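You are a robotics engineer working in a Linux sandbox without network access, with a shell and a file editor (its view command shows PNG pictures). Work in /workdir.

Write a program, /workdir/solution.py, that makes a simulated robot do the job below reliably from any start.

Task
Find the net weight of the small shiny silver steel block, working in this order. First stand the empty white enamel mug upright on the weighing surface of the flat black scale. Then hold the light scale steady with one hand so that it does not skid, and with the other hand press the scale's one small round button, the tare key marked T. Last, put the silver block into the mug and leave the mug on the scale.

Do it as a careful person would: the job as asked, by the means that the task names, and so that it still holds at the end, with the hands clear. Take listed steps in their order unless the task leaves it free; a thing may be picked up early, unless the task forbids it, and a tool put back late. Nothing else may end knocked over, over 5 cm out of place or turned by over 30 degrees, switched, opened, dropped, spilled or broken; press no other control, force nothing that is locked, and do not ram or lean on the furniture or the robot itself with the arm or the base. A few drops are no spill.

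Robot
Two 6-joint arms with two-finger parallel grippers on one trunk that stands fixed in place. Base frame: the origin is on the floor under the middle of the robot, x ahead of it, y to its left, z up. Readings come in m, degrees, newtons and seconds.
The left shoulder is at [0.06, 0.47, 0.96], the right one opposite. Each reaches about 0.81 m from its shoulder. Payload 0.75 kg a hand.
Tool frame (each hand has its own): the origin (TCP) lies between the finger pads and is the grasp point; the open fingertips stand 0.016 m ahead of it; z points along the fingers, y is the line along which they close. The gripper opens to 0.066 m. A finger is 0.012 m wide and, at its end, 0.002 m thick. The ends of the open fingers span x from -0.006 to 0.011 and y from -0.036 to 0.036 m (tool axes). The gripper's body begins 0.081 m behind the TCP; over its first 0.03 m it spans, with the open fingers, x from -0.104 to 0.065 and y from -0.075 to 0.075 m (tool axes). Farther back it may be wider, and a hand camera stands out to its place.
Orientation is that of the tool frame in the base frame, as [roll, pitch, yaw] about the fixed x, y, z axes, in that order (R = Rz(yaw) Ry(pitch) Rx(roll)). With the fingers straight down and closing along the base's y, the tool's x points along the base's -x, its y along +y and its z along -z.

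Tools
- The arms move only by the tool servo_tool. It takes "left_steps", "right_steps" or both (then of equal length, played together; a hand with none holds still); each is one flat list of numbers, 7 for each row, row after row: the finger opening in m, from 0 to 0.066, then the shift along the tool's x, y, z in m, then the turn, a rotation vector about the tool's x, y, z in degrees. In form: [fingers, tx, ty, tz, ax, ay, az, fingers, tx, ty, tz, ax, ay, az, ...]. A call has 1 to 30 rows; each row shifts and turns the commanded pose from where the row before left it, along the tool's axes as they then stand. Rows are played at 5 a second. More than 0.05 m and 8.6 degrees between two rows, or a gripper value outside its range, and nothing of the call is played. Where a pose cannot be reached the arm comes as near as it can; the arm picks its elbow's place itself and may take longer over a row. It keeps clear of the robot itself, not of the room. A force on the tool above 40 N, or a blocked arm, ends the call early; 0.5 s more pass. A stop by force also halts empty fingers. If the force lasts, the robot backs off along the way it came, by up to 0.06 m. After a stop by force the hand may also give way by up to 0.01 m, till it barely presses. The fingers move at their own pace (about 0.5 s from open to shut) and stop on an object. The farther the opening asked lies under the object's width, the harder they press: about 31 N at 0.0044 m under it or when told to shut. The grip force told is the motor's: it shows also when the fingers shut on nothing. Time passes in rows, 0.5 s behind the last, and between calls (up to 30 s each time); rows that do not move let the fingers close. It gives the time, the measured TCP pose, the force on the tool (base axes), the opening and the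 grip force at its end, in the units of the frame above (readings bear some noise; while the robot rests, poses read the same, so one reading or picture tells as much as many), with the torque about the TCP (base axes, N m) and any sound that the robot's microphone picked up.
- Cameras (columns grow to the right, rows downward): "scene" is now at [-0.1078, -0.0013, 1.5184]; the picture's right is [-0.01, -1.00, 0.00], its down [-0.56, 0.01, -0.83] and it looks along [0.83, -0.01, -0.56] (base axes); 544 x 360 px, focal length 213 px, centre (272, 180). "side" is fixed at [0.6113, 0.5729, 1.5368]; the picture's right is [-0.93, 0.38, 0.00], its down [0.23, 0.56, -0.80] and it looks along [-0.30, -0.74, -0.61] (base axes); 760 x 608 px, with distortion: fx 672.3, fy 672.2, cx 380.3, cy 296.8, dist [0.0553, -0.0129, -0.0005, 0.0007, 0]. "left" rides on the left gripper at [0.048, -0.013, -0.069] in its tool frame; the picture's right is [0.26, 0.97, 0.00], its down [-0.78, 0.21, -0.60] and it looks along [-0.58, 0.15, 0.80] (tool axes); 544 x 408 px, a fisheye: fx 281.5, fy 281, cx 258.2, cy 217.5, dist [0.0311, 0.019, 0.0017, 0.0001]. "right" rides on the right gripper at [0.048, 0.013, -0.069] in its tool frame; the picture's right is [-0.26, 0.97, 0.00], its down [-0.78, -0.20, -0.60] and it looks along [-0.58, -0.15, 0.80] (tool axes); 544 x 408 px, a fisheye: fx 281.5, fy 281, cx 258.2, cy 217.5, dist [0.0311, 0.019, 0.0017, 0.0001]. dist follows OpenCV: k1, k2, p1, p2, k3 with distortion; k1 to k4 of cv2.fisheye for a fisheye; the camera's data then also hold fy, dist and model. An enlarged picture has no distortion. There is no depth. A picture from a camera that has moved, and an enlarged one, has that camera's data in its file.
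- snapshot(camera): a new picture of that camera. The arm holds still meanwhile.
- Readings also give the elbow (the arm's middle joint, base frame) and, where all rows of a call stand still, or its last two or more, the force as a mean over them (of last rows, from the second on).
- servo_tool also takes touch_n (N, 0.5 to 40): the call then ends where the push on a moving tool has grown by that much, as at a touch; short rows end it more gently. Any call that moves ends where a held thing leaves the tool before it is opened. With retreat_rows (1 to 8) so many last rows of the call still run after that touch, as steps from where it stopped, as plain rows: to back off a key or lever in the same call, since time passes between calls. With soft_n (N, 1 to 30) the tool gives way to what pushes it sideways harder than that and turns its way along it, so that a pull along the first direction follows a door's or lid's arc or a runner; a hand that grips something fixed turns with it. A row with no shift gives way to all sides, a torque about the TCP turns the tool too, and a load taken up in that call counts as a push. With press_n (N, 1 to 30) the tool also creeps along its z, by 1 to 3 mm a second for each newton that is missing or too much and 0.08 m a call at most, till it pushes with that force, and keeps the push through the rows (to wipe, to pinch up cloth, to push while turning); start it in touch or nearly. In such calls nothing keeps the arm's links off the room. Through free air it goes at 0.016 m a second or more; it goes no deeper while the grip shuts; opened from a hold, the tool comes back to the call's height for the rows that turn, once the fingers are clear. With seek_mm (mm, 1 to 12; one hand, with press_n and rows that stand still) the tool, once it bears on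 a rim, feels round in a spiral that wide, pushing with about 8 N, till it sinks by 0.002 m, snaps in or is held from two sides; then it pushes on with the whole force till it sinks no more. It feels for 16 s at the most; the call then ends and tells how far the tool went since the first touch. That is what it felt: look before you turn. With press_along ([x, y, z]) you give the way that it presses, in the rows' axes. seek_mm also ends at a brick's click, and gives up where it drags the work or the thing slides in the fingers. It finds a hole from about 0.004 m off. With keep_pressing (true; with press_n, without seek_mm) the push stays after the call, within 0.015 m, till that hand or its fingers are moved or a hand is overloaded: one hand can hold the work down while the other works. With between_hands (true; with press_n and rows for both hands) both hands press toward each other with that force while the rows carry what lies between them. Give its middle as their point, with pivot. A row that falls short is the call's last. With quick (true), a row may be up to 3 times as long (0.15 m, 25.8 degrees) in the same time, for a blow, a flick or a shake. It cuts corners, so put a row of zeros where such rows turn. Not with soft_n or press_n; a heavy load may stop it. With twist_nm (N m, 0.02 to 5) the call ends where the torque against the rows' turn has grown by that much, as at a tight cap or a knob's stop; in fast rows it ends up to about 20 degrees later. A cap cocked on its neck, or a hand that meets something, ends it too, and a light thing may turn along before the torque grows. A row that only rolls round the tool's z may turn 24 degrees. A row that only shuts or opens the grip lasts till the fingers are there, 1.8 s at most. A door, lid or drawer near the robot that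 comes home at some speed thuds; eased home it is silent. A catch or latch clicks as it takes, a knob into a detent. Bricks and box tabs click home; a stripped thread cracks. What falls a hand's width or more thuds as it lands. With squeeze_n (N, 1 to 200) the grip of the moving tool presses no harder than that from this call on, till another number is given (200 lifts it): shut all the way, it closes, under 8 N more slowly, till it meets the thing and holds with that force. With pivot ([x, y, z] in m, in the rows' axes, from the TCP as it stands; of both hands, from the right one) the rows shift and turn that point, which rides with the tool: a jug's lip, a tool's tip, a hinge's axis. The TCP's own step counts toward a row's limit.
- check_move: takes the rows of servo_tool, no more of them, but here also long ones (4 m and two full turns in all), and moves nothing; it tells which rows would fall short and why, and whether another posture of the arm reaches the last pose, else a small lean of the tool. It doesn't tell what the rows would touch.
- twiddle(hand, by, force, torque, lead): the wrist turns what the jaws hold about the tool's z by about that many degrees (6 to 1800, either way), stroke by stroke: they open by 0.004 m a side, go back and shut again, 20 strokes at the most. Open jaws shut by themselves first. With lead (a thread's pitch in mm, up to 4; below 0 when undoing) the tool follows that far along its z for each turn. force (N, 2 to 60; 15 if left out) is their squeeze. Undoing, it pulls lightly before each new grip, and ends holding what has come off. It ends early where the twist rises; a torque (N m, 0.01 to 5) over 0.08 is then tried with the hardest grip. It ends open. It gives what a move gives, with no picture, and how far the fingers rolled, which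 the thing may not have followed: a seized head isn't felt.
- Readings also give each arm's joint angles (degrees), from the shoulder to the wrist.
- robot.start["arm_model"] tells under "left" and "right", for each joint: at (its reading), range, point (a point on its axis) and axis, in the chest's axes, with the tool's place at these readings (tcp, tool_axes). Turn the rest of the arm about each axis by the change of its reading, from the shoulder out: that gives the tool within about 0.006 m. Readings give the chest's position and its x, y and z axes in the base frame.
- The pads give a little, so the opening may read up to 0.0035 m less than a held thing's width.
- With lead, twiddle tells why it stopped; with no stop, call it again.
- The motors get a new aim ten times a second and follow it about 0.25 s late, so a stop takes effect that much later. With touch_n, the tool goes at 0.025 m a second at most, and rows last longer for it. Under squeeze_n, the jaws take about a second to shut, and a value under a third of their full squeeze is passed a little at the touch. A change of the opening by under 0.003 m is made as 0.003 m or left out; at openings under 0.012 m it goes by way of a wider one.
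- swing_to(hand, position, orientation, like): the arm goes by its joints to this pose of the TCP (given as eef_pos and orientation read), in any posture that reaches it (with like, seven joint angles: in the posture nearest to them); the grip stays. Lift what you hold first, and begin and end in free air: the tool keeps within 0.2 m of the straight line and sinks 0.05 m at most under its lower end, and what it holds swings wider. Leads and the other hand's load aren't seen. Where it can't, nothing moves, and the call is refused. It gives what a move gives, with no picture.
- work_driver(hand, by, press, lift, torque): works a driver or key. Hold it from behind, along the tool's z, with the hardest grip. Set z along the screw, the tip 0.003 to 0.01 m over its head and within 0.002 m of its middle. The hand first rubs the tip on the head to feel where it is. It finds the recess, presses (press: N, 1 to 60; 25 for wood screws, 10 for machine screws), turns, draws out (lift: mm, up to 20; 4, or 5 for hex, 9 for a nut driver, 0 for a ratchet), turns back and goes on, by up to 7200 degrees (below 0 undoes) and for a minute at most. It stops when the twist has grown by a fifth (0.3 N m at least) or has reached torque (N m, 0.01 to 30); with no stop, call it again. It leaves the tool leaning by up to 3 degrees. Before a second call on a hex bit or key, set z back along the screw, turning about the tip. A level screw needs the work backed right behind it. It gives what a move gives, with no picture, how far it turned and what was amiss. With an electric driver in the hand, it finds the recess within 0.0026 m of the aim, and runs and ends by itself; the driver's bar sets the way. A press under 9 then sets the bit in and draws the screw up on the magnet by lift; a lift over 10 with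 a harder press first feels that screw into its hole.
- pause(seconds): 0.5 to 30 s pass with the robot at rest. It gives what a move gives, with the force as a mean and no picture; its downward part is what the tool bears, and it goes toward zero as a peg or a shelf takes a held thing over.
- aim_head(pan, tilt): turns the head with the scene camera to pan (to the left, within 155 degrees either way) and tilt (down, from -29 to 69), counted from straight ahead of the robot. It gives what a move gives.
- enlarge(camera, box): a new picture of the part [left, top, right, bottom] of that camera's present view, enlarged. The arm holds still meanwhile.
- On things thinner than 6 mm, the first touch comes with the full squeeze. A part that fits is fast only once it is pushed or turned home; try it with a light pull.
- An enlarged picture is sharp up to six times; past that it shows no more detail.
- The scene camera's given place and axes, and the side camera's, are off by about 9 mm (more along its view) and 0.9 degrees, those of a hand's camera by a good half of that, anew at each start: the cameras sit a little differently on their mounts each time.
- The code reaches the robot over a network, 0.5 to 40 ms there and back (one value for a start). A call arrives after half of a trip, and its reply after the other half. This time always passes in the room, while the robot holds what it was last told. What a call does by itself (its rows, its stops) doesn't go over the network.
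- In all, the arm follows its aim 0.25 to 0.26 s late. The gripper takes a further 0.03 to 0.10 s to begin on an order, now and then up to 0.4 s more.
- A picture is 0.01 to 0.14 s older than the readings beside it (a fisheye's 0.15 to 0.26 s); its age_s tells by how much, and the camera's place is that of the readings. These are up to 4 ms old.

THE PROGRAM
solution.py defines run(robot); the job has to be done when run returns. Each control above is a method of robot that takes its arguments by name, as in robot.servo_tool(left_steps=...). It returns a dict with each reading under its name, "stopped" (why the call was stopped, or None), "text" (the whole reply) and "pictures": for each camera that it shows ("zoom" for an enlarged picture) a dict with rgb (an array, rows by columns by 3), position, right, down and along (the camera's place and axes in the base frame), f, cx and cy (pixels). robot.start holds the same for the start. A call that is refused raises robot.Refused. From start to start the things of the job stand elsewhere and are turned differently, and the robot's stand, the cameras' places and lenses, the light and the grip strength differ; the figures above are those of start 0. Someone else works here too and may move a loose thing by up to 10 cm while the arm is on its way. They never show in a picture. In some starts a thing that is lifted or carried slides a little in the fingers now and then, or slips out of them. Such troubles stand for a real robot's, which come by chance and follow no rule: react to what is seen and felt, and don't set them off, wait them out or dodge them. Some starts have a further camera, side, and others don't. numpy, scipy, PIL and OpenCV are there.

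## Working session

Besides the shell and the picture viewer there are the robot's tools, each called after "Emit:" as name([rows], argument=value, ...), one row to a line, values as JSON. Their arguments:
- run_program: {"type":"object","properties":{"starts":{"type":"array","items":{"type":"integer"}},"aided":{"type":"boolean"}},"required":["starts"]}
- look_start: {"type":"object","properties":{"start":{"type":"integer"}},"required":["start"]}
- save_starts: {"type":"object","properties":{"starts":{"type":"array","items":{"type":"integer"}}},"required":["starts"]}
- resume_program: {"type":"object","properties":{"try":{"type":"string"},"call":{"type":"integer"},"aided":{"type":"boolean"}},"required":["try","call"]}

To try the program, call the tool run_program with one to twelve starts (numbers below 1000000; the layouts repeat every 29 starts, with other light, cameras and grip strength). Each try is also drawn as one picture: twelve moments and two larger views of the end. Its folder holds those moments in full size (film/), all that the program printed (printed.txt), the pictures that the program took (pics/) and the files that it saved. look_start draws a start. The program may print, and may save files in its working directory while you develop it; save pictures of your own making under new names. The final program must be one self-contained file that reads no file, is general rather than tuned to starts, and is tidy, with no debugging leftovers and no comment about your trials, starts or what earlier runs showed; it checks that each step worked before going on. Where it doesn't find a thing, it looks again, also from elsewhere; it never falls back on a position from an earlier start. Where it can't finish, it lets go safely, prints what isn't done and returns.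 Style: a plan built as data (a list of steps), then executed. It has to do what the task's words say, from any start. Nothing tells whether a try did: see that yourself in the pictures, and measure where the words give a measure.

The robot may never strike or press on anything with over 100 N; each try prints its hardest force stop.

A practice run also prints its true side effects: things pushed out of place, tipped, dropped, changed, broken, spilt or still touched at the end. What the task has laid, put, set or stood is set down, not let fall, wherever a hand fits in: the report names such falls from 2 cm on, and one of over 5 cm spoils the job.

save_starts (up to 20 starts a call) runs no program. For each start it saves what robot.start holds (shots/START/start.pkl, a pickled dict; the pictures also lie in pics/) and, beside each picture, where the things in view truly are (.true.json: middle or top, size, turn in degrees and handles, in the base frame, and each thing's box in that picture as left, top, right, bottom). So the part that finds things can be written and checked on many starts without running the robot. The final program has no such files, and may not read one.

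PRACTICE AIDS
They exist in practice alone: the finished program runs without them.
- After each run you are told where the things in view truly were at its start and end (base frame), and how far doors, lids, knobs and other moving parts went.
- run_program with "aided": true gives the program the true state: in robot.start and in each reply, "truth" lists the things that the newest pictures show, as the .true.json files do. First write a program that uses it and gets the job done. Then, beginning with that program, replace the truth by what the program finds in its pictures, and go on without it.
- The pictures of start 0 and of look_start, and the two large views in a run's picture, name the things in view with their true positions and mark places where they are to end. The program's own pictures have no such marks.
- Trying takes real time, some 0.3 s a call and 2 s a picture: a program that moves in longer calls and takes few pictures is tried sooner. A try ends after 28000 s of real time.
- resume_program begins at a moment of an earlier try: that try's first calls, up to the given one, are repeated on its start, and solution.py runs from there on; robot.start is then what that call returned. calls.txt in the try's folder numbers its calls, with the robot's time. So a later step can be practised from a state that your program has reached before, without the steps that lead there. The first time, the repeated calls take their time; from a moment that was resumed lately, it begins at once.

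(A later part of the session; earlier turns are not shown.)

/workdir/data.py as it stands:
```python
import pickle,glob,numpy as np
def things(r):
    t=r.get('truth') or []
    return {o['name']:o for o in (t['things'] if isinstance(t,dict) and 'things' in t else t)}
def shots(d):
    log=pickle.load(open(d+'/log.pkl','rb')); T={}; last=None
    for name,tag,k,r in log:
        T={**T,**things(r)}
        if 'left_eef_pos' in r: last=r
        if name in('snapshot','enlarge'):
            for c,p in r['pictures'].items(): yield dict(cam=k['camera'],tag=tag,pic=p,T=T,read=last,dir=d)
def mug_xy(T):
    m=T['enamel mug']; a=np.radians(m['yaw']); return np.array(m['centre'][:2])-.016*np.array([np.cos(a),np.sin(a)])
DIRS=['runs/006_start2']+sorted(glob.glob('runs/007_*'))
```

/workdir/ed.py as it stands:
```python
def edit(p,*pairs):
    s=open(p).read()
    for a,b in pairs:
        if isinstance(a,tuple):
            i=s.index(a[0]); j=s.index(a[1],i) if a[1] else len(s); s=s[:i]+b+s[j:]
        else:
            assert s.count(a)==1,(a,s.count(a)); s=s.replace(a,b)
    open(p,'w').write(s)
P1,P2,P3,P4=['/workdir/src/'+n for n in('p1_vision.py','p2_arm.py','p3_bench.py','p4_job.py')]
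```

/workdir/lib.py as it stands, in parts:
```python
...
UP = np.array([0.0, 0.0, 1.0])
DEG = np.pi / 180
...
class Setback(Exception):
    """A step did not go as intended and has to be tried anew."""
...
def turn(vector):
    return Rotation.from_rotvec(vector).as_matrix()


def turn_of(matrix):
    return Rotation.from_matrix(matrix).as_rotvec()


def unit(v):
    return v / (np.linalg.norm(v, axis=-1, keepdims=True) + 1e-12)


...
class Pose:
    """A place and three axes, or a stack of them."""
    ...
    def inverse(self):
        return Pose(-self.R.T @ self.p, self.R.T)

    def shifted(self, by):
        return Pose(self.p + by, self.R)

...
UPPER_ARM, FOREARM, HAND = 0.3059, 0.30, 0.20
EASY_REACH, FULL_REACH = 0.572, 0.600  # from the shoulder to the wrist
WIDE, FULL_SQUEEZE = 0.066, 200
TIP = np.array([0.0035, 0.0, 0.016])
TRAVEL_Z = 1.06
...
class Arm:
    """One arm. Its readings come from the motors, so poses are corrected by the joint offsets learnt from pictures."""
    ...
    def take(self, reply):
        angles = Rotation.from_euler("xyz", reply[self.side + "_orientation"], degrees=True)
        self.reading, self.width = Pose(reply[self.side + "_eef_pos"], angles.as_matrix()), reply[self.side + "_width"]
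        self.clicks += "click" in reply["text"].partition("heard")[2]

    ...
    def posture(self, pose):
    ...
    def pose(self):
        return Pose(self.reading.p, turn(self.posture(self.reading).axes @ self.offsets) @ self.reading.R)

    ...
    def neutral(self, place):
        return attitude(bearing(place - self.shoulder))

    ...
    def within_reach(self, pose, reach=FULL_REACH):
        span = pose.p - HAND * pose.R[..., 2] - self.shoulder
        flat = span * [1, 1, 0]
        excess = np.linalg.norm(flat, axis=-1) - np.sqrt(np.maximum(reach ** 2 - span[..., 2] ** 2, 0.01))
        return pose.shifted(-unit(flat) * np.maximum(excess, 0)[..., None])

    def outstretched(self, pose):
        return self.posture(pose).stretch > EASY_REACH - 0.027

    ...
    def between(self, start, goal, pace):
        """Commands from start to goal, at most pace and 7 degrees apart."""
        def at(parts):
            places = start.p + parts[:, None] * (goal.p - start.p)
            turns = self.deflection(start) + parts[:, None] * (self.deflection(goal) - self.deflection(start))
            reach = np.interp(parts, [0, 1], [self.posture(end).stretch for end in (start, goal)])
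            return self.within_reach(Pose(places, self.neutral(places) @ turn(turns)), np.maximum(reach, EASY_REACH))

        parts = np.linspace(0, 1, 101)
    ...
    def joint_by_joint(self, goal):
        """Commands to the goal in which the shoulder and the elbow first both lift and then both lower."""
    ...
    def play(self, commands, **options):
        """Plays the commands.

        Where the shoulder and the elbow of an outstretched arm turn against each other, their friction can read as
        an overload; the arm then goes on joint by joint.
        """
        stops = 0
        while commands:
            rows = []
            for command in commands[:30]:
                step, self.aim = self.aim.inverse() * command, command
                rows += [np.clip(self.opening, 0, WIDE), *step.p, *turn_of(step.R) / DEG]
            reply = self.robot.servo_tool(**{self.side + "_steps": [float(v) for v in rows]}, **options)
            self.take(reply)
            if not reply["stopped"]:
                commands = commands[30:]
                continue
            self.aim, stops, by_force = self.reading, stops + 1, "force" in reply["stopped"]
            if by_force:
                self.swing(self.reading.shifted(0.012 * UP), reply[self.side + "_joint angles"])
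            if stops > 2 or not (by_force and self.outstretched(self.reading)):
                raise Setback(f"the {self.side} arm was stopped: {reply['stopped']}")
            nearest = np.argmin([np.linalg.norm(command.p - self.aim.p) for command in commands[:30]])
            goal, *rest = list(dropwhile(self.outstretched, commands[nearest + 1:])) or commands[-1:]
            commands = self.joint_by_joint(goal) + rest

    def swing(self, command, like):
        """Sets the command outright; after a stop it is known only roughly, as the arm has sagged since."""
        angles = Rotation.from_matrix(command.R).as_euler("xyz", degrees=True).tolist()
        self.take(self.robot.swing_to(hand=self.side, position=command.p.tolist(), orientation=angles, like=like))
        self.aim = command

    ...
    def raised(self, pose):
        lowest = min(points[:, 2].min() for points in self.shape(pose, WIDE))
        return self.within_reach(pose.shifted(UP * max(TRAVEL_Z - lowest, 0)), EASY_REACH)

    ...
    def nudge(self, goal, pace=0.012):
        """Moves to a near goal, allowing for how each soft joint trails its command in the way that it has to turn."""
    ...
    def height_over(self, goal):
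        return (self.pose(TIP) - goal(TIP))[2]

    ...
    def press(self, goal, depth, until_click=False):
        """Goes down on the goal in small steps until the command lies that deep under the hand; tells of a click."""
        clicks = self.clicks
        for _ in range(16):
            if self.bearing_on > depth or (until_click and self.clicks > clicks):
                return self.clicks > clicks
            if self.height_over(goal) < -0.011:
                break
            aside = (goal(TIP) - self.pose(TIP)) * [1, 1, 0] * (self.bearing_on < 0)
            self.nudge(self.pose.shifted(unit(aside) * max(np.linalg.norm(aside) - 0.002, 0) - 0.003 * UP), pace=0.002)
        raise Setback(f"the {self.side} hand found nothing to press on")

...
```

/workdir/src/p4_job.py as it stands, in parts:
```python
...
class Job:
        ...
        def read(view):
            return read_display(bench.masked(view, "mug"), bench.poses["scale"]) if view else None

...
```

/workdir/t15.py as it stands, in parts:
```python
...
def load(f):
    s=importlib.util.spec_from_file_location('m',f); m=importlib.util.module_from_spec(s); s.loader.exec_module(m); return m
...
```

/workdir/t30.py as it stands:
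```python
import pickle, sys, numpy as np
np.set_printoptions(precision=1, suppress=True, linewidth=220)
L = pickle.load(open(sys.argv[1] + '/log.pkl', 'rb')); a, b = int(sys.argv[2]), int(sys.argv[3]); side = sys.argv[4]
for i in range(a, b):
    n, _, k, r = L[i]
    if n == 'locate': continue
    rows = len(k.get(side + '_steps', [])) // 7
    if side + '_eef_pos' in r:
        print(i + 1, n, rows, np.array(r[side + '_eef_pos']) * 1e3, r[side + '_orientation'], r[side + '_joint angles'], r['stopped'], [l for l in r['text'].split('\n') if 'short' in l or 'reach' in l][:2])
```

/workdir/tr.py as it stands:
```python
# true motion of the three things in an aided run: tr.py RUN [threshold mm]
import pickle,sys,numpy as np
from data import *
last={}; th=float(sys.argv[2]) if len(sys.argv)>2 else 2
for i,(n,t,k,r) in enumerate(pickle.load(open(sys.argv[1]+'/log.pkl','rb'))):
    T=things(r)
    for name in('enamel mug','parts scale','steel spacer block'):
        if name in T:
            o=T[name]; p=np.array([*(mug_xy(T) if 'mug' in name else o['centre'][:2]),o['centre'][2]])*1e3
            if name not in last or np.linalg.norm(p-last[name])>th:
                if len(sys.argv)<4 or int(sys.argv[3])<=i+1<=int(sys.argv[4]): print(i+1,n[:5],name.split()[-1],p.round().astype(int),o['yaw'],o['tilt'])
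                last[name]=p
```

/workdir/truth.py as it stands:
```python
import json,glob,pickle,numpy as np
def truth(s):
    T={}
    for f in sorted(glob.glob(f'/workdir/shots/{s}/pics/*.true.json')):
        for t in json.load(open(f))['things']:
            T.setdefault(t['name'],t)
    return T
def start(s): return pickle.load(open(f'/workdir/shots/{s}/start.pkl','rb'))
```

```bash
cd /workdir && for a in "022_start58 74 83 left" "024_start141 41 49 left" "026_start174 81 89 left" "040_start1032 42 50 right"; do set -- $a; echo == $1; python t30.py runs/$1 $2 $3 $4 | cut -c1-200; ./nv runs/$1 $(($2+2)) $3 | cut -c1-200; done
```

```text
== 022_start58
75 servo_tool 2 [ 526.1  157.5 1007.2] [178.6, 38.5, -168.7] [44.7, 26.8, 0.0, 70.4, -35.8, 65.0, 66.8] None []
76 servo_tool 2 [526.5 157.2 996. ] [178.9, 38.6, -168.8] [44.6, 26.9, 0.0, 72.3, -36.2, 62.9, 67.9] None []
77 servo_tool 2 [532.2 157.3 994.7] [-179.8, 39.0, -168.5] [44.0, 27.1, 0.0, 72.6, -36.2, 61.1, 67.9] None []
78 servo_tool 2 [532.2 157.7 994.1] [-179.9, 39.0, -168.4] [44.0, 27.1, 0.0, 72.7, -36.3, 61.1, 68.0] None []
79 servo_tool 3 [532.2 157.7 994.1] [-179.9, 39.0, -168.4] [44.0, 27.1, 0.0, 72.7, -36.2, 61.1, 68.1] None ["left hand out of reach, approached as far as the arm can: row 1 (row 1: the arm can't take 
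80 servo_tool 6 [ 512.2  161.  1033.2] [-178.1, 39.7, -167.5] [45.3, 21.5, 0.0, 74.2, -35.6, 63.6, 67.4] None []
81 servo_tool 14 [ 248.7  478.5 1133. ] [-177.7, 1.7, 179.6] [-5.2, -31.1, 0.0, 104.7, 2.6, 104.9, -5.0] None []
82 swing_to 0 [ 248.9  470.5 1155.6] [-179.8, -0.4, 179.8] [-0.3, -28.6, 0.0, 98.4, 0.2, 110.7, -0.5] None []
 76 83.1 nudge l miss [-2.9 -1. -0.5] sag [-3.6 -2.1 -3.3] rot [0.2 0.1 0.3] F [3.1, -5.2, 8.4] w 0.0059
 77 84.0 nudge l miss [ 0.8 -1.6 4.9] sag [-3. -3.5 1.5] rot [-0.8 -0.5 -0.1] F [1.3, -3.6, 8.6] w 0.0059
 78 84.9 nudge l miss [ 0.7 -1.1 4.3] sag [-1.6 -5.6 6.1] rot [-0.7 -0.5 0. ] F [4.4, -6.6, 11.2] w 0.0059
 79 86.7 grip l (np.float64(0.03),) w 0.03 0.1 sag [-1.6 -5.6 6.1]
 80 88.5 nudge l miss [-3.9 5.5 -8.2] sag [ -1.7 4.3 -29.7] rot [-1.2 -0.9 -0.3] F [-0.6, 2.4, -9.8] w 0.03
== 024_start141
42 servo_tool 2 [579.   94.6 996.7] [179.5, 38.7, 127.7] [32.2, 35.3, 0.0, 58.2, 15.6, 50.5, -26.0] None []
43 servo_tool 2 [579.5  94.7 997.1] [179.7, 38.7, 128.1] [32.2, 35.4, 0.0, 57.9, 15.5, 50.7, -25.6] None []
44 servo_tool 2 [579.7  93.1 996.1] [-180.0, 38.6, 128.5] [32.3, 35.7, 0.0, 57.4, 15.3, 50.9, -25.1] None []
45 servo_tool 3 [579.3  93.9 995.9] [179.3, 38.3, 127.6] [32.3, 35.7, 0.0, 57.4, 14.9, 51.2, -25.5] None ["left hand out of reach, approached as far as the arm can: row 1 (row 1: the arm can't take th
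46 servo_tool 6 [ 565.7  105.5 1037.3] [177.7, 40.0, 126.5] [32.2, 29.5, 0.0, 60.7, 14.4, 52.0, -25.5] None []
47 servo_tool 16 [ 251.9  472.5 1138.1] [-179.7, 2.4, 178.5] [-1.1, -30.8, 0.0, 103.5, 0.4, 105.0, -2.6] None []
48 swing_to 0 [ 249.1  470.4 1155.3] [-179.9, -0.4, 179.8] [-0.2, -28.6, 0.0, 98.5, 0.1, 110.5, -0.3] None []
 43 36.6 nudge l miss [1.1 1.1 3.6] sag [-1.5 0.9 -1.9] rot [-0.1 -0.6 -0.1] F [-18.2, 11.8, -0.8] w 0.0056
 44 37.5 nudge l miss [0.7 0.2 5.4] sag [0.4 2.9 3.5] rot [-0.2 -0.3 0.1] F [-14.6, 9.7, 3.6] w 0.0059
 45 39.7 grip l (np.float64(0.03),) w 0.0297 0.0 sag [-0. 3.7 3.3]
 46 41.4 nudge l miss [-2.8 -0.6 -5.8] sag [ -2.1 -2.8 -33.9] rot [-0.6 -2. -0.1] F [6.7, -5.8, -4.2] w 0.0297
== 026_start174
82 servo_tool 2 [530.8 158.4 991.5] [179.5, 39.1, -169.1] [44.1, 26.9, 0.0, 73.5, -36.7, 60.7, 68.1] None []
83 servo_tool 2 [532.8 158.1 990.2] [-179.5, 39.2, -168.8] [43.8, 26.8, 0.0, 73.9, -36.4, 59.5, 68.2] None []
84 servo_tool 2 [532.4 159.2 989.7] [-179.3, 38.9, -168.3] [43.7, 26.8, 0.0, 74.0, -36.2, 59.7, 68.4] None []
85 servo_tool 3 [532.3 159.1 989.8] [-179.1, 38.9, -168.1] [43.7, 26.8, 0.0, 73.9, -36.1, 59.7, 68.5] None ["left hand out of reach, approached as far as the arm can: row 1 (row 1: the arm can't take 
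86 servo_tool 6 [ 512.4  161.1 1028. ] [-177.5, 39.9, -167.3] [45.3, 21.4, 0.0, 75.6, -36.1, 62.2, 68.4] None []
87 servo_tool 1 [ 512.4  159.9 1048. ] [-177.5, 39.9, -167.3] [45.4, 21.2, 0.0, 72.1, -35.0, 65.2, 66.0] None []
88 servo_tool 11 [ 244.5  473.7 1133.6] [-177.7, 1.6, -179.6] [-3.8, -31.9, 0.0, 105.0, 2.5, 105.4, -2.7] None []
89 swing_to 0 [ 248.6  470.3 1155.4] [-179.9, -0.5, -179.9] [-0.2, -28.6, 0.0, 98.5, 0.1, 110.7, -0.1] None []
 83 90.2 nudge l miss [ 2.2 -1.8 2.2] sag [ 0.2 -3.1 0.9] rot [-0.7 -0.7 0. ] F [10.7, -12.5, 14.7] w 0.0063
 84 91.4 nudge l miss [ 0.8 -0.9 4.5] sag [ 1. -4.2 5.4] rot [-0.9 -0.4 0.4] F [-0.1, 0.9, 8.3] w 0.0063
 85 93.1 grip l (0.0303,) w 0.0302 0.0 sag [ 0.9 -4.3 5.5]
 86 94.8 nudge l miss [-3.8 4.2 -9. ] sag [ -1.7 3.6 -30.5] rot [-1. -1.2 -0.3] F [-1.6, 2.2, -9.1] w 0.0302
== 040_start1032
43 servo_tool 2 [509.1   5.3 990.9] [-178.8, 36.9, -149.3] [50.5, 40.8, 0.0, 48.7, -15.5, 56.6, 24.8] None []
44 servo_tool 2 [510.5   7.4 989.6] [-178.8, 37.6, -149.0] [50.6, 40.9, 0.0, 49.1, -15.7, 55.4, 24.8] None []
45 servo_tool 2 [510.    6.6 988.8] [-179.0, 37.3, -149.3] [50.5, 40.9, 0.0, 49.1, -15.5, 55.7, 24.8] None []
46 servo_tool 3 [509.9   7.  989. ] [-179.4, 37.4, -149.8] [50.5, 40.9, 0.0, 49.2, -15.5, 55.6, 25.3] None ["right hand out of reach, approached as far as the arm can: row 1 (row 1: the arm can't take
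47 servo_tool 6 [ 493.3   -4.6 1028.3] [-179.9, 38.5, -150.3] [51.2, 34.6, 0.0, 53.2, -16.0, 56.8, 26.0] None []
48 servo_tool 1 [ 486.1  -13.  1048.4] [179.8, 39.2, -150.5] [51.2, 31.1, 0.0, 55.5, -15.9, 57.2, 25.9] None []
49 servo_tool 14 [ 240.7 -472.3 1130.2] [177.4, 0.5, 178.9] [-3.7, -32.1, 0.0, 105.8, 2.7, 105.9, -1.9] None []
50 swing_to 0 [ 248.4 -470.1 1155.8] [179.9, -0.6, 179.8] [-0.1, -28.5, 0.0, 98.3, 0.1, 110.8, 0.1] None []
 44 45.1 nudge r miss [2.2 1.5 2.6] sag [ 1.1 1.1 -2.8] rot [ 0.7 -0.5 -0.3] F [14.5, 17.9, 13.3] w 0.0061
 45 46.0 nudge r miss [1.3 0.5 3. ] sag [2.9 1. 0.3] rot [ 0.7 -0.2 -0.5] F [8.8, 8.6, 9.3] w 0.0061
 46 47.8 grip r (0.030100000000000002,) w 0.0298 0.0 sag [2.8 1.4 0.5]
 47 49.5 nudge r miss [-2.6 -3.1 -7.9] sag [ 0.8 -1. -35.5] rot [ 0.9 -0.7 -0.2] F [6.0, 7.5, -3.6] w 0.0298
```

```bash
cd /workdir && cat sim.py; cat simall; cat mk; cat ed.py
```

```text
# offline simulation of the planning loop: sim.py LIB N SEED [layouts...]
import sys,glob,json,time,importlib.util,pickle,os,numpy as np
from PIL import Image
from truth import start,truth
from data import mug_xy
s=importlib.util.spec_from_file_location('m',sys.argv[1]); m=importlib.util.module_from_spec(s); s.loader.exec_module(m)
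OFFS=np.load('offs.npy')*1.2*m.DEG
class R: start=start(0)
ARMS=[m.Arm(R,s) for s in m.SHOULDERS]
RUNS={}
for d in sorted(glob.glob('runs/03[248]_*')): RUNS.setdefault(int(d.split('start')[1])%29,[]).append(d)
def pic(f):
    d=json.load(open(f[:-3]+'json')); d['rgb']=np.array(Image.open(f).convert('RGB')); return d
class J(m.Job):
    def __init__(s,layout,rng,moved):
        s.rng=rng; s.arms=ARMS; s.load=s.awkward=None; s.poor_looks=[]; s.surveyed={}
        try: m.Job.__init__(s,R); s.arms=ARMS
        except Exception as e: print(e)
        s.scale_checked=s.tared=s.block_lifted=s.block_released=False
        s.bench=b=m.Bench(); p=pic(sorted(glob.glob(rng.choice(RUNS[layout])+'/pics/*zoom.png'))[0]); v=m.View(p,m.camera_of(p))
        s.find_scale(v,m.WORK_MIDDLE,m.WORK_SPAN); s.find_mug(v,m.WORK_MIDDLE,m.WORK_SPAN); b.map_clutter(b.masked(v,'scale','mug'))
        T=truth(layout); S=m.level([*T['parts scale']['centre'][:2],.918],T['parts scale']['yaw']*m.DEG)
        s.corner=b.grid_corner+S.p-b.poses['scale'].p; b.grid_corner=s.corner
        b.poses={'scale':S,'mug':m.level([*mug_xy(T),.98],T['enamel mug']['yaw']*m.DEG),'block':m.level([*T['steel spacer block']['centre'][:2],.915],T['steel spacer block']['yaw']*m.DEG)}
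        b.kinds['block']=m.BLOCKS_ON_BENCH[0]; s.note=''; s.log=[]
        if moved: s.move_thing(moved)
        s.true=dict(b.poses); s.offs={a:OFFS[rng.integers(len(OFFS))] for a in ARMS}; s.err={a:rng.normal(0,.003,3)*[1,1,.5] for a in ARMS}
        s.head=rng.normal(0,.007,3)*[1,1,0]
        for a in ARMS: a.offsets=np.zeros(5)
    def move_thing(s,name):
        b=s.bench; P=b.poses[name]
        for _ in range(200):
            by=s.rng.uniform(.04,.1)*m.ray(np.array(s.rng.uniform(0,6.28))); Q=P.shifted(by); k=b.kinds[name]
            pts=Q(k.edges[0].points-m.UP*(k.size[2]-.01))
            if name=='mug': pts=np.vstack([pts,Q([[.075,0,-.06]])])
            d=b.without(name).distances(pts); d.pop('bench')
            if min(v.min() for v in d.values())>.015 and b.clutter_gap(pts).min()>.015 and b.lookup(b.to_bare_edge,Q.p[None])[0]>k.size[0]/2 and min(m.apart(Q.p,a.shoulder) for a in ARMS)<.66:
                b.poses[name]=Q; s.note='%s by %s'%(name,(by[:2]*1e3).round()); return
    def see(s,e): s.bench.poses={k:P.shifted(e) for k,P in s.true.items()}; s.bench.grid_corner=s.corner+e; s.e=e
    def survey(s): s.load=None; s.see(s.head+s.rng.normal(0,.001,3)*[1,1,0])
    def stand_back(s,but=None): pass
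    def inspect(s,arm,name):
        if m.plan_view(s.bench,arm,s.bench.poses[name].p,.22 if name=='scale' else .17,[]) is None: raise m.Setback('no view')
        arm.offsets=s.offs[arm]+s.rng.normal(0,.3*m.DEG,5); s.see(s.err[arm]+s.rng.normal(0,.001,3))
    def pick(s,name,move):
        s.load=m.Load(name,move.arm,move,s.bench.poses[name]*move.grip)
        g=s.load.origin; s.log.append('%s%s%.1f(t%d)'%(move.arm.side[0],name[0],move.cost,m.angle_between(g.R[:,2],-m.UP)/m.DEG))
    def deliver(s):
        name,arm,move,_=s.load; P=s.bench.poses['scale']*move.goal*move.grip.inverse(); s.load=None
        s.true[name]=m.level(P.p-s.e+s.rng.normal(0,.003,3)*[1,1,0],P.yaw+s.rng.normal(0,.08)); s.bench.poses[name]=P
def one(layout,rng,moved):
    j=J(layout,rng,moved); b=j.bench; out={}
    j.survey(); L=j.nearest_arm(b.poses['scale'].p); O=j.other(L)
    if not j.scale_in_reach():
        j.inspect(L,'scale')
        if m.way_into_reach(b,O)[0]>0:
            p=m.plan_push(b,L,O); j.log.append('push%.1f'%p.cost)
            if p.cost<np.inf: S=j.true['scale']; j.true['scale']=S.shifted(S.R@m.unit(p.way)*np.clip(np.linalg.norm(p.way)-.016,0,.04))
    for step in ('mug','tare','block'):
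        for k in range(5):
            j.survey()
            try:
                if step=='mug':
                    if j.mug_stands(): break
                    j.stand_mug()
                elif step=='tare':
                    for a in ARMS: j.inspect(a,'scale')
                    p=m.feasible(min((m.plan_tare(b,a,j.other(a)) for a in ARMS),key=lambda p:p.cost),'tare'); j.log.append('T%.0f'%p.cost); break
                else: j.fetch('block',m.plan_block_to_mug,b.poses['mug'].p,bearable=12); break
            except m.Setback as e: j.log.append('!'+str(e).split()[-1])
        else: j.log.append('FAIL-'+step); break
        if os.environ.get('UPTO')==step: break
    print(layout,j.note,*j.log,flush=True)
if __name__=='__main__':
    for n in range(int(sys.argv[2])):
        for layout in map(int,sys.argv[4:]) if sys.argv[4:] else range(29):
            rng=np.random.default_rng([int(sys.argv[3]),n,layout])
            one(layout,rng,os.environ.get('MOVED') or [None,'mug','block','scale'][(n+int(sys.argv[3]))%4] if os.environ.get('MOVED')!='none' else None)
#!/bin/bash
# simall LIB N SEED_A SEED_B TAG
export OMP_NUM_THREADS=1 OPENBLAS_NUM_THREADS=1
python sim.py $1 $2 $3 > /tmp/$5a.txt 2>&1 &
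python sim.py $1 $2 $4 > /tmp/$5b.txt 2>&1
wait; cat /tmp/$5[ab].txt | wc -l; grep -hE '!|Error' /tmp/$5[ab].txt | sort -n
#!/bin/bash
cd /workdir; cat src/p[0-9]_*.py > lib.py
if [ "$1" = final ]; then cp lib.py solution.py; else cat lib.py dev.py $2 > solution.py; fi
python3 -c "import solution" && wc -l lib.py
def edit(p,*pairs):
    s=open(p).read()
    for a,b in pairs:
        if isinstance(a,tuple):
            i=s.index(a[0]); j=s.index(a[1],i) if a[1] else len(s); s=s[:i]+b+s[j:]
        else:
            assert s.count(a)==1,(a,s.count(a)); s=s.replace(a,b)
    open(p,'w').write(s)
P1,P2,P3,P4=['/workdir/src/'+n for n in('p1_vision.py','p2_arm.py','p3_bench.py','p4_job.py')]
```

```bash
cd /workdir && python - <<'E'
import pickle, glob, numpy as np
np.set_printoptions(precision=1, suppress=True, linewidth=220)
allj=[]
for f in sorted(glob.glob('runs/0[34]*/log.pkl')+glob.glob('runs/02[6-9]*/log.pkl')):
    try: L = pickle.load(open(f,'rb'))
    except Exception as e: continue
    J=np.array([r[s+'_joint angles'] for n,_,k,r in L for s in ('left','right') if s+'_joint angles' in r])
    if not len(J): continue
    allj.append(J)
    if J[:,1].max()>62 or J[:,5].max()>123 or J[:,3].min()<8 or abs(J[:,6]).max()>160: print(f[5:-8], J.min(0), J.max(0))
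J=np.vstack(allj); print(len(allj), J.min(0), J.max(0))
E
./nv runs/042_start1036 108 165 | cut -c1-200
```

```text
026_start155 [ -1.7 -29.3   0.   27.7 -20.7  24.4 -41.1] [ 62.2  62.6   0.  100.   20.6 111.6 151.2]
027_start179 [ -9.  -28.4   0.   31.1 -58.4  14.5 -97.1] [ 60.1  52.    0.  130.   53.4 124.1 150.2]
028_start184 [  -0.4  -28.1    0.    43.5  -21.4   21.  -162.8] [ 64.1  54.7   0.  108.6  45.7 112.  100.1]
028_start192 [  -0.2  -28.     0.    30.8  -38.5   32.2 -116. ] [ 71.4  47.7   0.  102.2  38.2 121.  161.4]
028_start195 [  -1.9  -28.1    0.    28.3  -22.    20.1 -160.2] [ 67.5  49.5   0.  117.3  51.3 119.4 132.1]
036_start1023 [ -0.3 -28.    0.   25.8 -14.   43.6 -80.5] [ 60.5  39.9   0.  118.6  53.9 125.7 153.6]
039_start1010 [  -0.1  -28.     0.    26.1  -25.9   37.8 -130.2] [ 60.4  48.1   0.   97.7  18.  125.7 152.1]
042_start1036 [ -6.8 -28.1   0.   13.3 -29.   18.4 -84. ] [ 60.2  52.7   0.  115.5  44.4 125.5 156.2]
47 [ -37.8  -32.1    0.    13.3  -58.4   14.2 -162.8] [ 77.6  62.6   0.  130.   54.5 125.7 161.4]
112 127.0 nudge r miss [-0.2 2.5 2.6] sag [-1.8 2.8 -4.9] rot [ 0.1 -0.1 0.2] F [2.6, 3.2, 5.9] w 0.0661
112 127.0 travel r[t55 r-25 s0.539] [ 544.7 -8.8 1033. ] sag [-1.8 2.8 -4.9] rot [ 0.1 -0.1 0.2]
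115 128.1 locate scale 1.00 117/180 sd 1.1
115 128.1 lean r seen [-0.1 -0.7 -0.5] sd [0.3 0.6 0.4] offs [ 0. -1.2 -1. -1. -2.2]
115 128.1 MEASURE r scale ok scale [ 4.3 -5.5 -3.2] 0.3 mug [ 5.1 -5.1 -3.2] -2.0 block [ 3.5 -5.9 -2.2] -1.7
117 128.1 locate mug 1.00 88/88 sd 1.8
117 128.1 READ place mug head 1.00 88 off 1
118 128.1 locate mug 1.00 88/88 sd 1.8
119 129.8 grip r (0,) w 0.0 22.7 sag [-1.4 3. -8.6]
120 132.2 nudge r miss [-0.1 0. -1.5] sag [ -0.7 -3.2 -14.6] rot [ 0.2 -0.1 0.5] F [-18.4, -16.2, -0.5] w 0.0
121 133.3 nudge r miss [0.6 1.3 0.3] sag [ -0.2 -1.9 -13.6] rot [-0.1 -0.2 0.1] F [-21.7, -18.4, -1.7] w 0.0
122 134.2 nudge r miss [-0.5 -0.2 -4.6] sag [ 0.1 -2. -11.8] rot [-0.5 0.3 0. ] F [-9.2, -8.1, 2.7] w 0.0
123 135.2 nudge r miss [-0.3 1.1 -0.8] sag [ -1.8 -2.5 -14.9] rot [0.2 0.2 0.1] F [-21.7, -18.1, 0.4] w 0.0
124 136.3 nudge r miss [0.6 1.6 2.3] sag [-0.5 -0.2 -9.3] rot [ 0.4 -0.6 0.1] F [-8.6, -6.6, 1.3] w 0.0
125 137.4 nudge r miss [ 0.6 -0.8 2.5] sag [ -1. -0.4 -28. ] rot [ 0. -0.1 0.2] F [22.4, 20.0, 1.1] w 0.0
126 138.6 nudge r miss [0.6 1. 3.1] sag [-0.1 0.5 -2.8] rot [ 0.5 -0.4 -0. ] F [12.0, 8.9, 7.1] w 0.0
127 139.7 nudge r miss [1.3 1.4 3.1] sag [ 1. 1.2 -0.7] rot [ 0.6 -0.5 -0.1] F [10.0, 8.7, 7.5] w 0.0
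128 140.8 nudge r miss [0.1 0.2 3.1] sag [ -0.6 0.4 -25.9] rot [ 0.2 -0.3 0.1] F [21.1, 17.9, 0.9] w 0.0
129 142.0 nudge r miss [0.3 1.2 3.1] sag [-0.3 1.4 -2.5] rot [ 0.6 -0.3 -0. ] F [10.4, 8.4, 7.6] w 0.0
130 143.1 nudge r miss [ 1. -0.5 3.1] sag [ -0.7 -0.2 -27.9] rot [ 0.2 -0.2 0.2] F [17.3, 14.2, -0.8] w 0.0
131 144.2 nudge r miss [-0.3 0.6 3.1] sag [ -0.9 -0.1 -25.1] rot [ 0.5 -0.4 0.2] F [17.8, 14.3, -0.5] w 0.0
132 145.4 nudge r miss [0.2 0.8 3.3] sag [-0.1 0.2 -3.6] rot [ 0.1 -0. 0.1] F [-6.7, -4.9, 6.9] w 0.0
133 146.5 nudge r miss [1.5 1. 2.9] sag [ 1.2 1.2 -0.8] rot [ 0.6 -0.4 -0.2] F [12.2, 9.6, 6.8] w 0.0
134 147.6 nudge r miss [-1.3 -0.9 3. ] sag [ -0.6 -0. -22.2] rot [-0.1 0. 0.1] F [19.4, 16.0, 0.1] w 0.0
135 148.8 nudge r miss [ 0.4 -0. 3.4] sag [ 0. 0.1 -1.6] rot [ 0.4 -0.3 0.1] F [4.6, 3.3, 7.4] w 0.0
136 149.9 nudge r miss [0.9 0.2 2.9] sag [0.8 0.4 1.2] rot [ 0.3 -0.3 -0.1] F [3.3, 2.3, 7.9] w 0.0
137 151.0 nudge r miss [-0.1 1.2 3.5] sag [0.5 1.5 4.5] rot [ 0.3 -0.3 0.5] F [3.5, 4.0, 9.2] w 0.0
138 152.3 nudge r miss [ 0.9 -0.4 2.9] sag [1.4 1.1 7.2] rot [ 0.5 -0.4 -0.3] F [15.3, 10.3, 9.0] w 0.0
139 153.5 nudge r miss [ 1.3 -0.5 3.1] sag [1.6 0.5 9.1] rot [ 0.2 -0.2 -0.4] F [3.2, 2.0, 10.3] w 0.0
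139 153.5 SETBACK the right hand found nothing to press on
140 155.2 nudge r miss [-1.5 0.6 -9.8] sag [ 0.5 2. -36.3] rot [-0.2 0.5 0.5] F [16.8, 13.3, -7.2] w 0.0
145 160.8 locate scale 0.89 210/180 sd 1.8
146 160.8 locate mug 0.98 86/88 sd 2.2
147 160.8 locate block 1.00 44/44 sd 1.6
147 160.8 SURVEY scale [17.5 5.5 0. ] -0.1 mug [18.4 5.9 -0.1] -2.0 block [16.8 5.1 1. ] -1.7 end 8.9
149 166.4 nudge r miss [ 0. 1.1 -1.5] sag [ 0.9 -3.3 -10. ] rot [-0.2 -0. -0.2] F [-8.4, -16.1, -6.7] w 0.0657
149 166.4 travel r[t39 r23 s0.531] [ 383.8 -6.8 1099.9] sag [ 0.9 -3.3 -10. ] rot [-0.2 -0. -0.2]
152 167.4 locate scale 0.99 181/180 sd 0.6
152 167.4 lean r seen [-0.2 0.1 0.3] sd [0.2 0.3 0.2] offs [ 0. -1.2 -1. -1. -2.3]
152 167.4 MEASURE r scale ok scale [ 5.1 -9.5 -6.2] -0.3 mug [ 6. -9.1 -6.3] -2.0 block [ 4.4 -9.9 -5.2] -1.7
153 169.3 nudge r miss [-0.4 1.9 -6. ] sag [ 5.1 5.3 -28.4] rot [-0.5 0.3 0.1] F [1.5, 0.0, -7.9] w 0.0657
158 179.2 nudge l miss [ 0.2 0.7 -0.5] sag [-1.2 2.1 -0.1] rot [ 0.1 0.1 -0. ] F [5.3, -2.1, 7.9] w 0.0661
158 179.2 travel l[t20 r-130 s0.565] [ 500.4 156.9 1046. ] sag [-1.2 2.1 -0.1] rot [ 0.1 0.1 -0. ]
161 180.2 locate scale 0.95 128/180 sd 0.4
161 180.2 lean l seen [-0. -0.2 -0.2] sd [0.4 0.3 0.1] offs [-0.2 -0.3 0.2 0.3 4.5]
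161 180.2 MEASURE l scale ok scale [ 1.6 -0. -1. ] -0.2 mug [ 2.5 0.4 -1.1] -2.0 block [ 0.9 -0.4 -0. ] -1.7
161 180.2 plan Tare 4.4 right False
162 182.4 nudge l miss [-0.2 -0.1 -1. ] sag [-0.6 -0.6 -7.3] rot [ 0.2 0.1 -0.1] F [-26.4, 13.5, -14.8] w 0.0661
```

```bash
cd /workdir && cp lib.py old/lib_042.py && cp -r src old/src_ctx12a && python - <<'E'
from ed import *
edit(P2,
("EASY_REACH, FULL_REACH = 0.572, 0.600  # from the shoulder to the wrist\n",
 "EASY_REACH, FULL_REACH = 0.572, 0.600  # from the shoulder to the wrist\nFULL_BEND = 123 * DEG\n"),
("""    def outstretched(self, pose):""",
'''    def within_bend(self, pose):
        joints = self.posture(pose)
        R = turn(-joints.axes[..., 3] * np.maximum(joints.angles[..., 4:5] - FULL_BEND, 0)) @ pose.R
        return Pose(joints.wrist + HAND * R[..., 2], R)

    def outstretched(self, pose):'''),
("""            return self.within_reach(Pose(places, self.neutral(places) @ turn(turns)), np.maximum(reach, EASY_REACH))
""",
"""            poses = Pose(places, self.neutral(places) @ turn(turns))
            return self.within_bend(self.within_reach(poses, np.maximum(reach, EASY_REACH)))
"""),
(("        stops = 0\n        while commands:", "    def swing(self"),
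'''        stops = 0
        while commands:
            batch, rows = commands[:30], []
            for before, command in zip([self.aim, *batch], batch):
                step = before.inverse() * command
                rows += [np.clip(self.opening, 0, WIDE), *step.p, *turn_of(step.R) / DEG]
            reply = self.robot.servo_tool(**{self.side + "_steps": [float(v) for v in rows]}, **options)
            self.take(reply)
            fell_short = "out of reach" in reply["text"] and batch[-1] is not self.aim
            if not (reply["stopped"] or fell_short):
                self.aim, commands = batch[-1], commands[30:]
                continue
            self.aim, stops, by_force = self.reading, stops + 1, "force" in (reply["stopped"] or "")
            if by_force or fell_short:
                self.swing(self.within_bend(self.reading.shifted(0.012 * UP)), reply[self.side + "_joint angles"])
            if stops > 2 or not (by_force and self.outstretched(self.reading)):
                raise Setback(f"the {self.side} arm was stopped: {reply['stopped'] or 'out of reach'}")
            nearest = np.argmin([np.linalg.norm(command.p - self.aim.p) for command in batch])
            goal, *rest = list(dropwhile(self.outstretched, commands[nearest + 1:])) or commands[-1:]
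            commands = self.joint_by_joint(goal) + rest

'''),
(("        clicks = self.clicks\n        for _ in range(16):", "            self.nudge(self.pose.shifted(unit(aside)"),
'''        clicks, height = self.clicks, np.inf
        for _ in range(20):
            if self.bearing_on > depth or (until_click and self.clicks > clicks):
                return self.clicks > clicks
            sinking, height = self.height_over(goal) < height - 0.0015, self.height_over(goal)
            if height < -0.011:
                break
            aside = (goal(TIP) - self.pose(TIP)) * [1, 1, 0] * (sinking and self.bearing_on < 0)
'''))
E
./mk dev && python - <<'E'
import pickle, numpy as np, lib as m
from truth import start
np.set_printoptions(precision=1, suppress=True, linewidth=200)
class R: start=start(0)
a=m.Arm(R,'left')
L=pickle.load(open('runs/042_start1036/log.pkl','rb'))
for i in (252,253,267,268,269,285):
    r=L[i][3]; a.take(r); print(a.posture(a.reading).angles/m.DEG, r['left_joint angles'])
a.take(L[267][3]); a.aim=a.reading
up=a.raised(a.aim); print(a.posture(up).angles/m.DEG)
for c in a.between(a.aim,up,.04): print(c.p*1e3,a.posture(c).angles/m.DEG)
E
```

```text
1618 lib.py
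[-53.2  39.4  40.    2.9 125.5   3. ] [53.2, 28.1, 0.0, 51.4, -2.8, 125.5, -3.1]
[-53.4  50.   43.2   2.8 112.2   2.9] [53.4, 38.7, 0.0, 54.5, -2.8, 112.2, -2.9]
[-53.3  47.9  54.9   2.7 102.1   2.5] [53.3, 36.6, 0.0, 66.2, -2.7, 102.1, -2.5]
[-53.4  41.7  40.6   3.3 125.    3.6] [53.4, 30.4, 0.0, 51.9, -3.3, 125.0, -3.5]
[-39.9  57.1   2.2   3.8 101.4  -1.2] [39.9, 45.6, 0.0, 14.2, -3.8, 101.1, 1.1]
[-48.7  43.   31.5   7.7 125.3   9.2] [48.7, 31.8, 0.0, 42.8, -7.6, 125.3, -9.2]
[-53.3  39.6  38.5   3.3 126.7   3.9]
[323.8 131.6 949.4] [-53.3  45.1  53.6   2.8 106.2   2.7]
[320.1 136.5 981.4] [-53.3  42.8  51.4   2.9 110.7   2.9]
[ 316.4  141.5 1013.3] [-53.3  41.   48.2   3.  115.6   3.2]
[ 312.7  146.4 1045.3] [-53.3  39.9  44.    3.1 121.    3.5]
[ 316.7  141.8 1071. ] [-53.3  39.6  38.5   3.3 123.    3.9]
```

Emit:
run_program(starts=[1036,1023,1010], aided=true)

```text
start 1036: the program ran to its end; ended at 267 s after 193 calls; force stops 0; side effects: none; picture: runs/043_start1036/film.png
truly, at the start (base frame, m): enamel mug middle [0.345, -0.133, 0.94], turned 134.0 degrees; parts scale pan top [0.498, 0.136, 0.918], turned 73.0 degrees; parts scale middle [0.515, 0.131, 0.909], turned 73.0 degrees; parts scale tare button middle [0.613, 0.158, 0.919], slid to -0.0 (shut 0.0, open 0.002); steel spacer block middle [0.32, 0.136, 0.907], turned -60.0 degrees; finishing rag middle [0.533, 0.314, 0.902], its own corners [[0.613, 0.278, 0.901], [0.609, 0.278, 0.903], [0.46, 0.281, 0.901], [0.457, 0.284, 0.901]], 55% lying open; dial gauge plunger middle [0.55, -0.34, 1.054], slid to -0.0 (shut 0.0, open 0.03); powder coated bracket middle [0.34, 0.5, 0.917], turned 100.0 degrees; tinned lug on a board middle [0.4, -0.42, 0.911], turned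 -90.0 degrees; paint shaker switch middle [0.654, 0.06, 0.929], turned to -0.0 degrees (shut 0.0, open 50.0); tape drawer middle [0.476, 0.252, 0.765], slid to 0.0 (shut 0.0, open 0.328); dial gauge stand middle [0.563, -0.34, 0.995], turned -90.0 degrees; soldering iron lead middle [0.624, -0.194, 0.906]
truly, at the end (base frame, m): enamel mug middle [0.472, 0.137, 0.958], turned 133.0 degrees; parts scale pan top [0.498, 0.136, 0.918], turned 73.0 degrees; parts scale middle [0.515, 0.131, 0.909], turned 73.0 degrees; parts scale tare button middle [0.613, 0.158, 0.919], slid to -0.0 (shut 0.0, open 0.002); steel spacer block middle [0.489, 0.117, 0.929], turned -38.0 degrees; powder coated bracket middle [0.34, 0.5, 0.917], turned 100.0 degrees; tinned lug on a board middle [0.4, -0.42, 0.911], turned -90.0 degrees; gummed carburetor middle [0.42, 0.6, 0.926], turned 105.0 degrees; wire splice with sleeve middle [0.4, -0.6, 0.907], turned 100.0 degrees; dial gauge plunger middle [0.55, -0.34, 1.054], slid to -0.0 (shut 0.0, open 0.03); solder spool middle [0.5, -0.453, 0.914], turned -90.0 degrees; dial gauge stand middle [0.563, -0.34, 0.995], turned -90.0 degrees; finishing rag middle [0.533, 0.314, 0.902], its own corners [[0.613, 0.278, 0.901], [0.609, 0.278, 0.903], [0.46, 0.281, 0.901], [0.457, 0.284, 0.901]], 55% lying open
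truly, parts that move: parts scale tare button slides from 0 (shut) to 2 (open) mm: -0 at the start, -0 to 1.9 on the way, -0 at the end; dial gauge plunger slides from 0 (shut) to 30 (open) mm: -0 at the start, -0 to -0 on the way, -0 at the end; paint shaker switch turns from 0 (shut) to 50 (open) degrees: -0 at the start, -0 to -0 on the way, -0 at the end; tape drawer slides from 0 (shut) to 328 (open) mm: 0 at the start, 0 to 0 on the way, 0 at the end; tapper spindle slides from 0 (shut) to 12 (open) mm: 0 at the start, 0 to 0 on the way, 0 at the end; paint shaker cradle turns from -40 (shut) to 40 (open) degrees: -40 at the start, -40 to -40 on the way, -40 at the end; screwdriver drawer slides from 0 (shut) to 328 (open) mm: -0 at the start, -0 to -0 on the way, -0 at the end; soldering station dial turns from 0 (shut) to 200 (open) degrees: 0 at the start, 0 to 0 on the way, 0 at the end
Done; the display shows a net weight of 140 g.

start 1023: the program ran to its end; ended at 270 s after 188 calls; force stops 0; side effects: none; picture: runs/043_start1023/film.png
truly, at the start (base frame, m): enamel mug middle [0.405, -0.138, 0.94], turned -168.0 degrees; parts scale pan top [0.495, 0.119, 0.918], turned 116.0 degrees; parts scale middle [0.511, 0.127, 0.909], turned 116.0 degrees; parts scale tare button middle [0.564, 0.214, 0.919], slid to -0.0 (shut 0.0, open 0.002); steel spacer block middle [0.297, 0.106, 0.907], turned 81.0 degrees; dial gauge plunger middle [0.55, -0.34, 1.054], slid to -0.0 (shut 0.0, open 0.03); finishing rag middle [0.533, 0.314, 0.902], its own corners [[0.613, 0.278, 0.901], [0.609, 0.278, 0.903], [0.46, 0.281, 0.901], [0.457, 0.284, 0.901]], 55% lying open; tinned lug on a board middle [0.4, -0.42, 0.911], turned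 -90.0 degrees; soldering iron lead middle [0.624, -0.194, 0.906]; dial gauge stand middle [0.563, -0.34, 0.995], turned -90.0 degrees
truly, at the end (base frame, m): enamel mug middle [0.495, 0.102, 0.958], turned -91.0 degrees; parts scale pan top [0.497, 0.121, 0.918], turned 117.0 degrees; parts scale middle [0.513, 0.129, 0.909], turned 117.0 degrees; parts scale tare button middle [0.565, 0.217, 0.919], slid to -0.0 (shut 0.0, open 0.002); steel spacer block middle [0.498, 0.109, 0.929], turned -67.0 degrees; powder coated bracket middle [0.34, 0.5, 0.917], turned 100.0 degrees; tinned lug on a board middle [0.4, -0.42, 0.911], turned -90.0 degrees; gummed carburetor middle [0.42, 0.6, 0.926], turned 105.0 degrees; wire splice with sleeve middle [0.4, -0.6, 0.907], turned 100.0 degrees; dial gauge plunger middle [0.55, -0.34, 1.054], slid to -0.0 (shut 0.0, open 0.03); solder spool middle [0.5, -0.453, 0.914], turned -90.0 degrees; dial gauge stand middle [0.563, -0.34, 0.995], turned -90.0 degrees; finishing rag middle [0.533, 0.314, 0.902], its own corners [[0.613, 0.278, 0.901], [0.609, 0.278, 0.903], [0.46, 0.281, 0.901], [0.457, 0.284, 0.901]], 55% lying open
truly, parts that move: parts scale tare button slides from 0 (shut) to 2 (open) mm: -0 at the start, -0 to 1.2 on the way, -0 at the end; dial gauge plunger slides from 0 (shut) to 30 (open) mm: -0 at the start, -0 to -0 on the way, -0 at the end; paint shaker switch turns from 0 (shut) to 50 (open) degrees: -0 at the start, -0 to -0 on the way, -0 at the end; paint shaker cradle turns from -40 (shut) to 40 (open) degrees: -40 at the start, -40 to -40 on the way, -40 at the end; tape drawer slides from 0 (shut) to 328 (open) mm: 0 at the start, 0 to 0 on the way, 0 at the end; screwdriver drawer slides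 from 0 (shut) to 328 (open) mm: -0 at the start, -0 to -0 on the way, -0 at the end; soldering station dial turns from 0 (shut) to 200 (open) degrees: 0 at the start, 0 to 0 on the way, 0 at the end; ultrasonic cleaner switch turns from 0 (shut) to 50 (open) degrees: -0 at the start, -0 to -0 on the way, -0 at the end
Done; the display shows a net weight of 140 g.

start 1010: the program ran to its end; ended at 237 s after 177 calls; force stops 0; side effects: none; picture: runs/043_start1010/film.png
truly, at the start (base frame, m): enamel mug middle [0.506, -0.138, 0.94], turned -115.0 degrees; parts scale pan top [0.617, 0.098, 0.918], turned -114.0 degrees; parts scale middle [0.6, 0.105, 0.909], turned -114.0 degrees; hydraulic shop press middle [-2.08, -0.47, 0.765], turned 90.0 degrees; parts scale tare button middle [0.499, 0.089, 0.919], slid to -0.0 (shut 0.0, open 0.002); steel spacer block middle [0.396, 0.096, 0.907], turned 175.0 degrees; dial gauge plunger middle [0.65, -0.29, 1.054], slid to -0.0 (shut 0.0, open 0.03); tinned lug on a board middle [0.5, -0.37, 0.911], turned -90.0 degrees
truly, at the end (base frame, m): enamel mug middle [0.606, 0.1, 0.958], turned -90.0 degrees; parts scale pan top [0.617, 0.098, 0.918], turned -114.0 degrees; parts scale middle [0.6, 0.105, 0.909], turned -114.0 degrees; hydraulic shop press middle [-2.08, -0.47, 0.765], turned 90.0 degrees; parts scale tare button middle [0.499, 0.089, 0.919], slid to -0.0 (shut 0.0, open 0.002); steel spacer block middle [0.597, 0.122, 0.929], turned 175.0 degrees; powder coated bracket middle [0.44, 0.55, 0.917], turned 100.0 degrees; wire splice with sleeve middle [0.5, -0.55, 0.907], turned 100.0 degrees; tinned lug on a board middle [0.5, -0.37, 0.911], turned -90.0 degrees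; gummed carburetor middle [0.52, 0.65, 0.926], turned 105.0 degrees; solder spool middle [0.6, -0.403, 0.914], turned -90.0 degrees; dial gauge plunger middle [0.65, -0.29, 1.054], slid to -0.0 (shut 0.0, open 0.03)
truly, parts that move: parts scale tare button slides from 0 (shut) to 2 (open) mm: -0 at the start, -0 to 1 on the way, -0 at the end; dial gauge plunger slides from 0 (shut) to 30 (open) mm: -0 at the start, -0 to -0 on the way, -0 at the end; paint shaker switch turns from 0 (shut) to 50 (open) degrees: -0 at the start, -0 to -0 on the way, -0 at the end; screwdriver drawer slides from 0 (shut) to 328 (open) mm: -0 at the start, -0 to -0 on the way, -0 at the end; soldering station dial turns from 0 (shut) to 200 (open) degrees: 0 at the start, 0 to 0 on the way, 0 at the end; tape drawer slides from 0 (shut) to 328 (open) mm: 0 at the start, 0 to 0 on the way, 0 at the end; paint shaker cradle turns from -40 (shut) to 40 (open) degrees: -40 at the start, -40 to -40 on the way, -40 at the end; ultrasonic cleaner switch turns from 0 (shut) to 50 (open) degrees: -0 at the start, -0 to -0 on the way, -0 at the end
Done; the display shows a net weight of 140 g.
```

```bash
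cd /workdir && python - <<'E'
import glob,re,numpy as np
for f in sorted(glob.glob('runs/0[34]*/notes.txt')):
    S=[np.array(m.split(),float) for m in re.findall(r'sag \[([^\]]+)\]',open(f).read().replace('-',' -').replace('e -','e-'))]
    if S:
        n=np.linalg.norm(S,axis=1); 
        if n.max()>40: print(f, n.max().round(), (n>40).sum())
E
grep -hE "SETBACK|READ (press|hold|weigh)|!!" runs/043_*/notes.txt | cut -c1-200; for s in 1036 1023 1010; do python tr.py runs/043_start$s 3 | tail -n 14 | cut -c1-160; echo; done
```

```text
runs/036_start1017/notes.txt 43.0 1
runs/039_start1030/notes.txt 43.0 2
runs/040_start1033/notes.txt 40.0 1
runs/042_start1036/notes.txt 230.0 17
runs/043_start1010/notes.txt 42.0 3
136 132.8    READ press l False miss [ 0.6 -1.7 -0.2] bear 10.9 F [7.9, -3.6, 20.2] scale [600. 105. 918.]
157 149.4    READ hold False w 0.0 bear 10.9 scale [600. 105. 918.]
161 153.9    !! servo_tool None : click
161 153.9    READ press r True miss [-1.2 -0.8 -1.4] bear -5.8 F [6.3, 6.7, 7.7] scale [600. 105. 918.]
163 156.0    READ hold False w 0.0 bear 10.9 scale [600. 105. 918.]
176 169.6 READ weigh 0 scale [600. 105. 918.]
234 235.0 READ weigh 140 scale [600. 105. 918.]
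156 156.3    READ hold True w 0.0493 bear -18.5 scale [512. 128. 918.]
159 159.6    !! servo_tool None : click
159 159.6    READ press l True miss [ 1.4  2.4 -0.9] bear -1.7 F [3.5, -1.9, 7.1] scale [513. 129. 918.]
161 161.7    READ hold True w 0.0468 bear -18.5 scale [513. 129. 918.]
180 182.7 READ weigh 0 scale [513. 129. 918.]
245 264.3 READ weigh 140 scale [513. 129. 918.]
132 145.9    READ press r False miss [ 4.6  3.4 -0.2] bear 11.8 F [4.4, 4.7, 11.6] scale [515. 131. 918.]
157 161.7    READ hold False w 0.0 bear 12.1 scale [515. 131. 918.]
160 165.2    !! servo_tool None : click
160 165.2    READ press l True miss [-1.2  0.3 -1. ] bear -1.0 F [5.5, -2.5, 8.8] scale [515. 131. 918.]
162 167.3    READ hold False w 0.0 bear 11.7 scale [515. 131. 918.]
180 187.6 READ weigh 0 scale [515. 131. 918.]
247 260.5 READ weigh 140 scale [515. 131. 918.]
75 servo mug [483 129 984] 133.0 2
79 servo mug [481 132 969] 133.0 2
80 servo mug [481 130 964] 133.0 2
81 servo mug [480 127 960] 133.0 2
84 servo mug [483 126 959] 132.0 1
216 servo block [ 474  133 1043] -39.0 38
217 servo block [ 485  128 1042] -39.0 41
222 servo block [ 483  125 1019] -39.0 41
223 servo block [483 124 992] -39.0 41
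224 servo block [488 120 976] -39.0 41
225 servo block [488 122 971] -39.0 41
226 servo block [489 122 962] -39.0 40
227 servo block [489 119 961] -39.0 41
230 servo block [489 117 929] -38.0 0

73 servo mug [383  16 978] -106.0 3
74 servo mug [438  67 983] -98.0 3
75 servo mug [493 117 982] -90.0 3
79 servo mug [492 121 963] -90.0 3
80 servo mug [492 119 960] -91.0 3
83 servo mug [495 117 958] -92.0 0
217 servo block [ 495  118 1051] -57.0 62
218 servo block [ 502  117 1035] -58.0 63
223 servo block [ 497  114 1019] -58.0 64
224 servo block [499 111 993] -59.0 64
225 servo block [502 105 974] -58.0 64
226 servo block [502 106 968] -58.0 64
227 servo block [502 105 963] -58.0 64
228 servo block [499 109 929] -67.0 0

78 servo mug [605 116 981] -88.0 2
82 servo mug [599 117 964] -88.0 3
83 servo mug [602 115 959] -88.0 2
84 servo mug [608 114 959] -88.0 1
88 servo mug [607 117 958] -87.0 0
208 servo block [ 580  134 1064] -31.0 78
209 servo block [ 602  121 1046] -28.0 78
214 servo block [ 609  117 1021] -27.0 78
215 servo block [ 616  110 1000] -30.0 79
216 servo block [622 107 979] -30.0 78
217 servo block [627 104 980] -27.0 80
218 servo block [625 106 970] -28.0 78
220 servo block [626 103 971] -27.0 79
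222 servo block [597 122 929] 175.0 180
```

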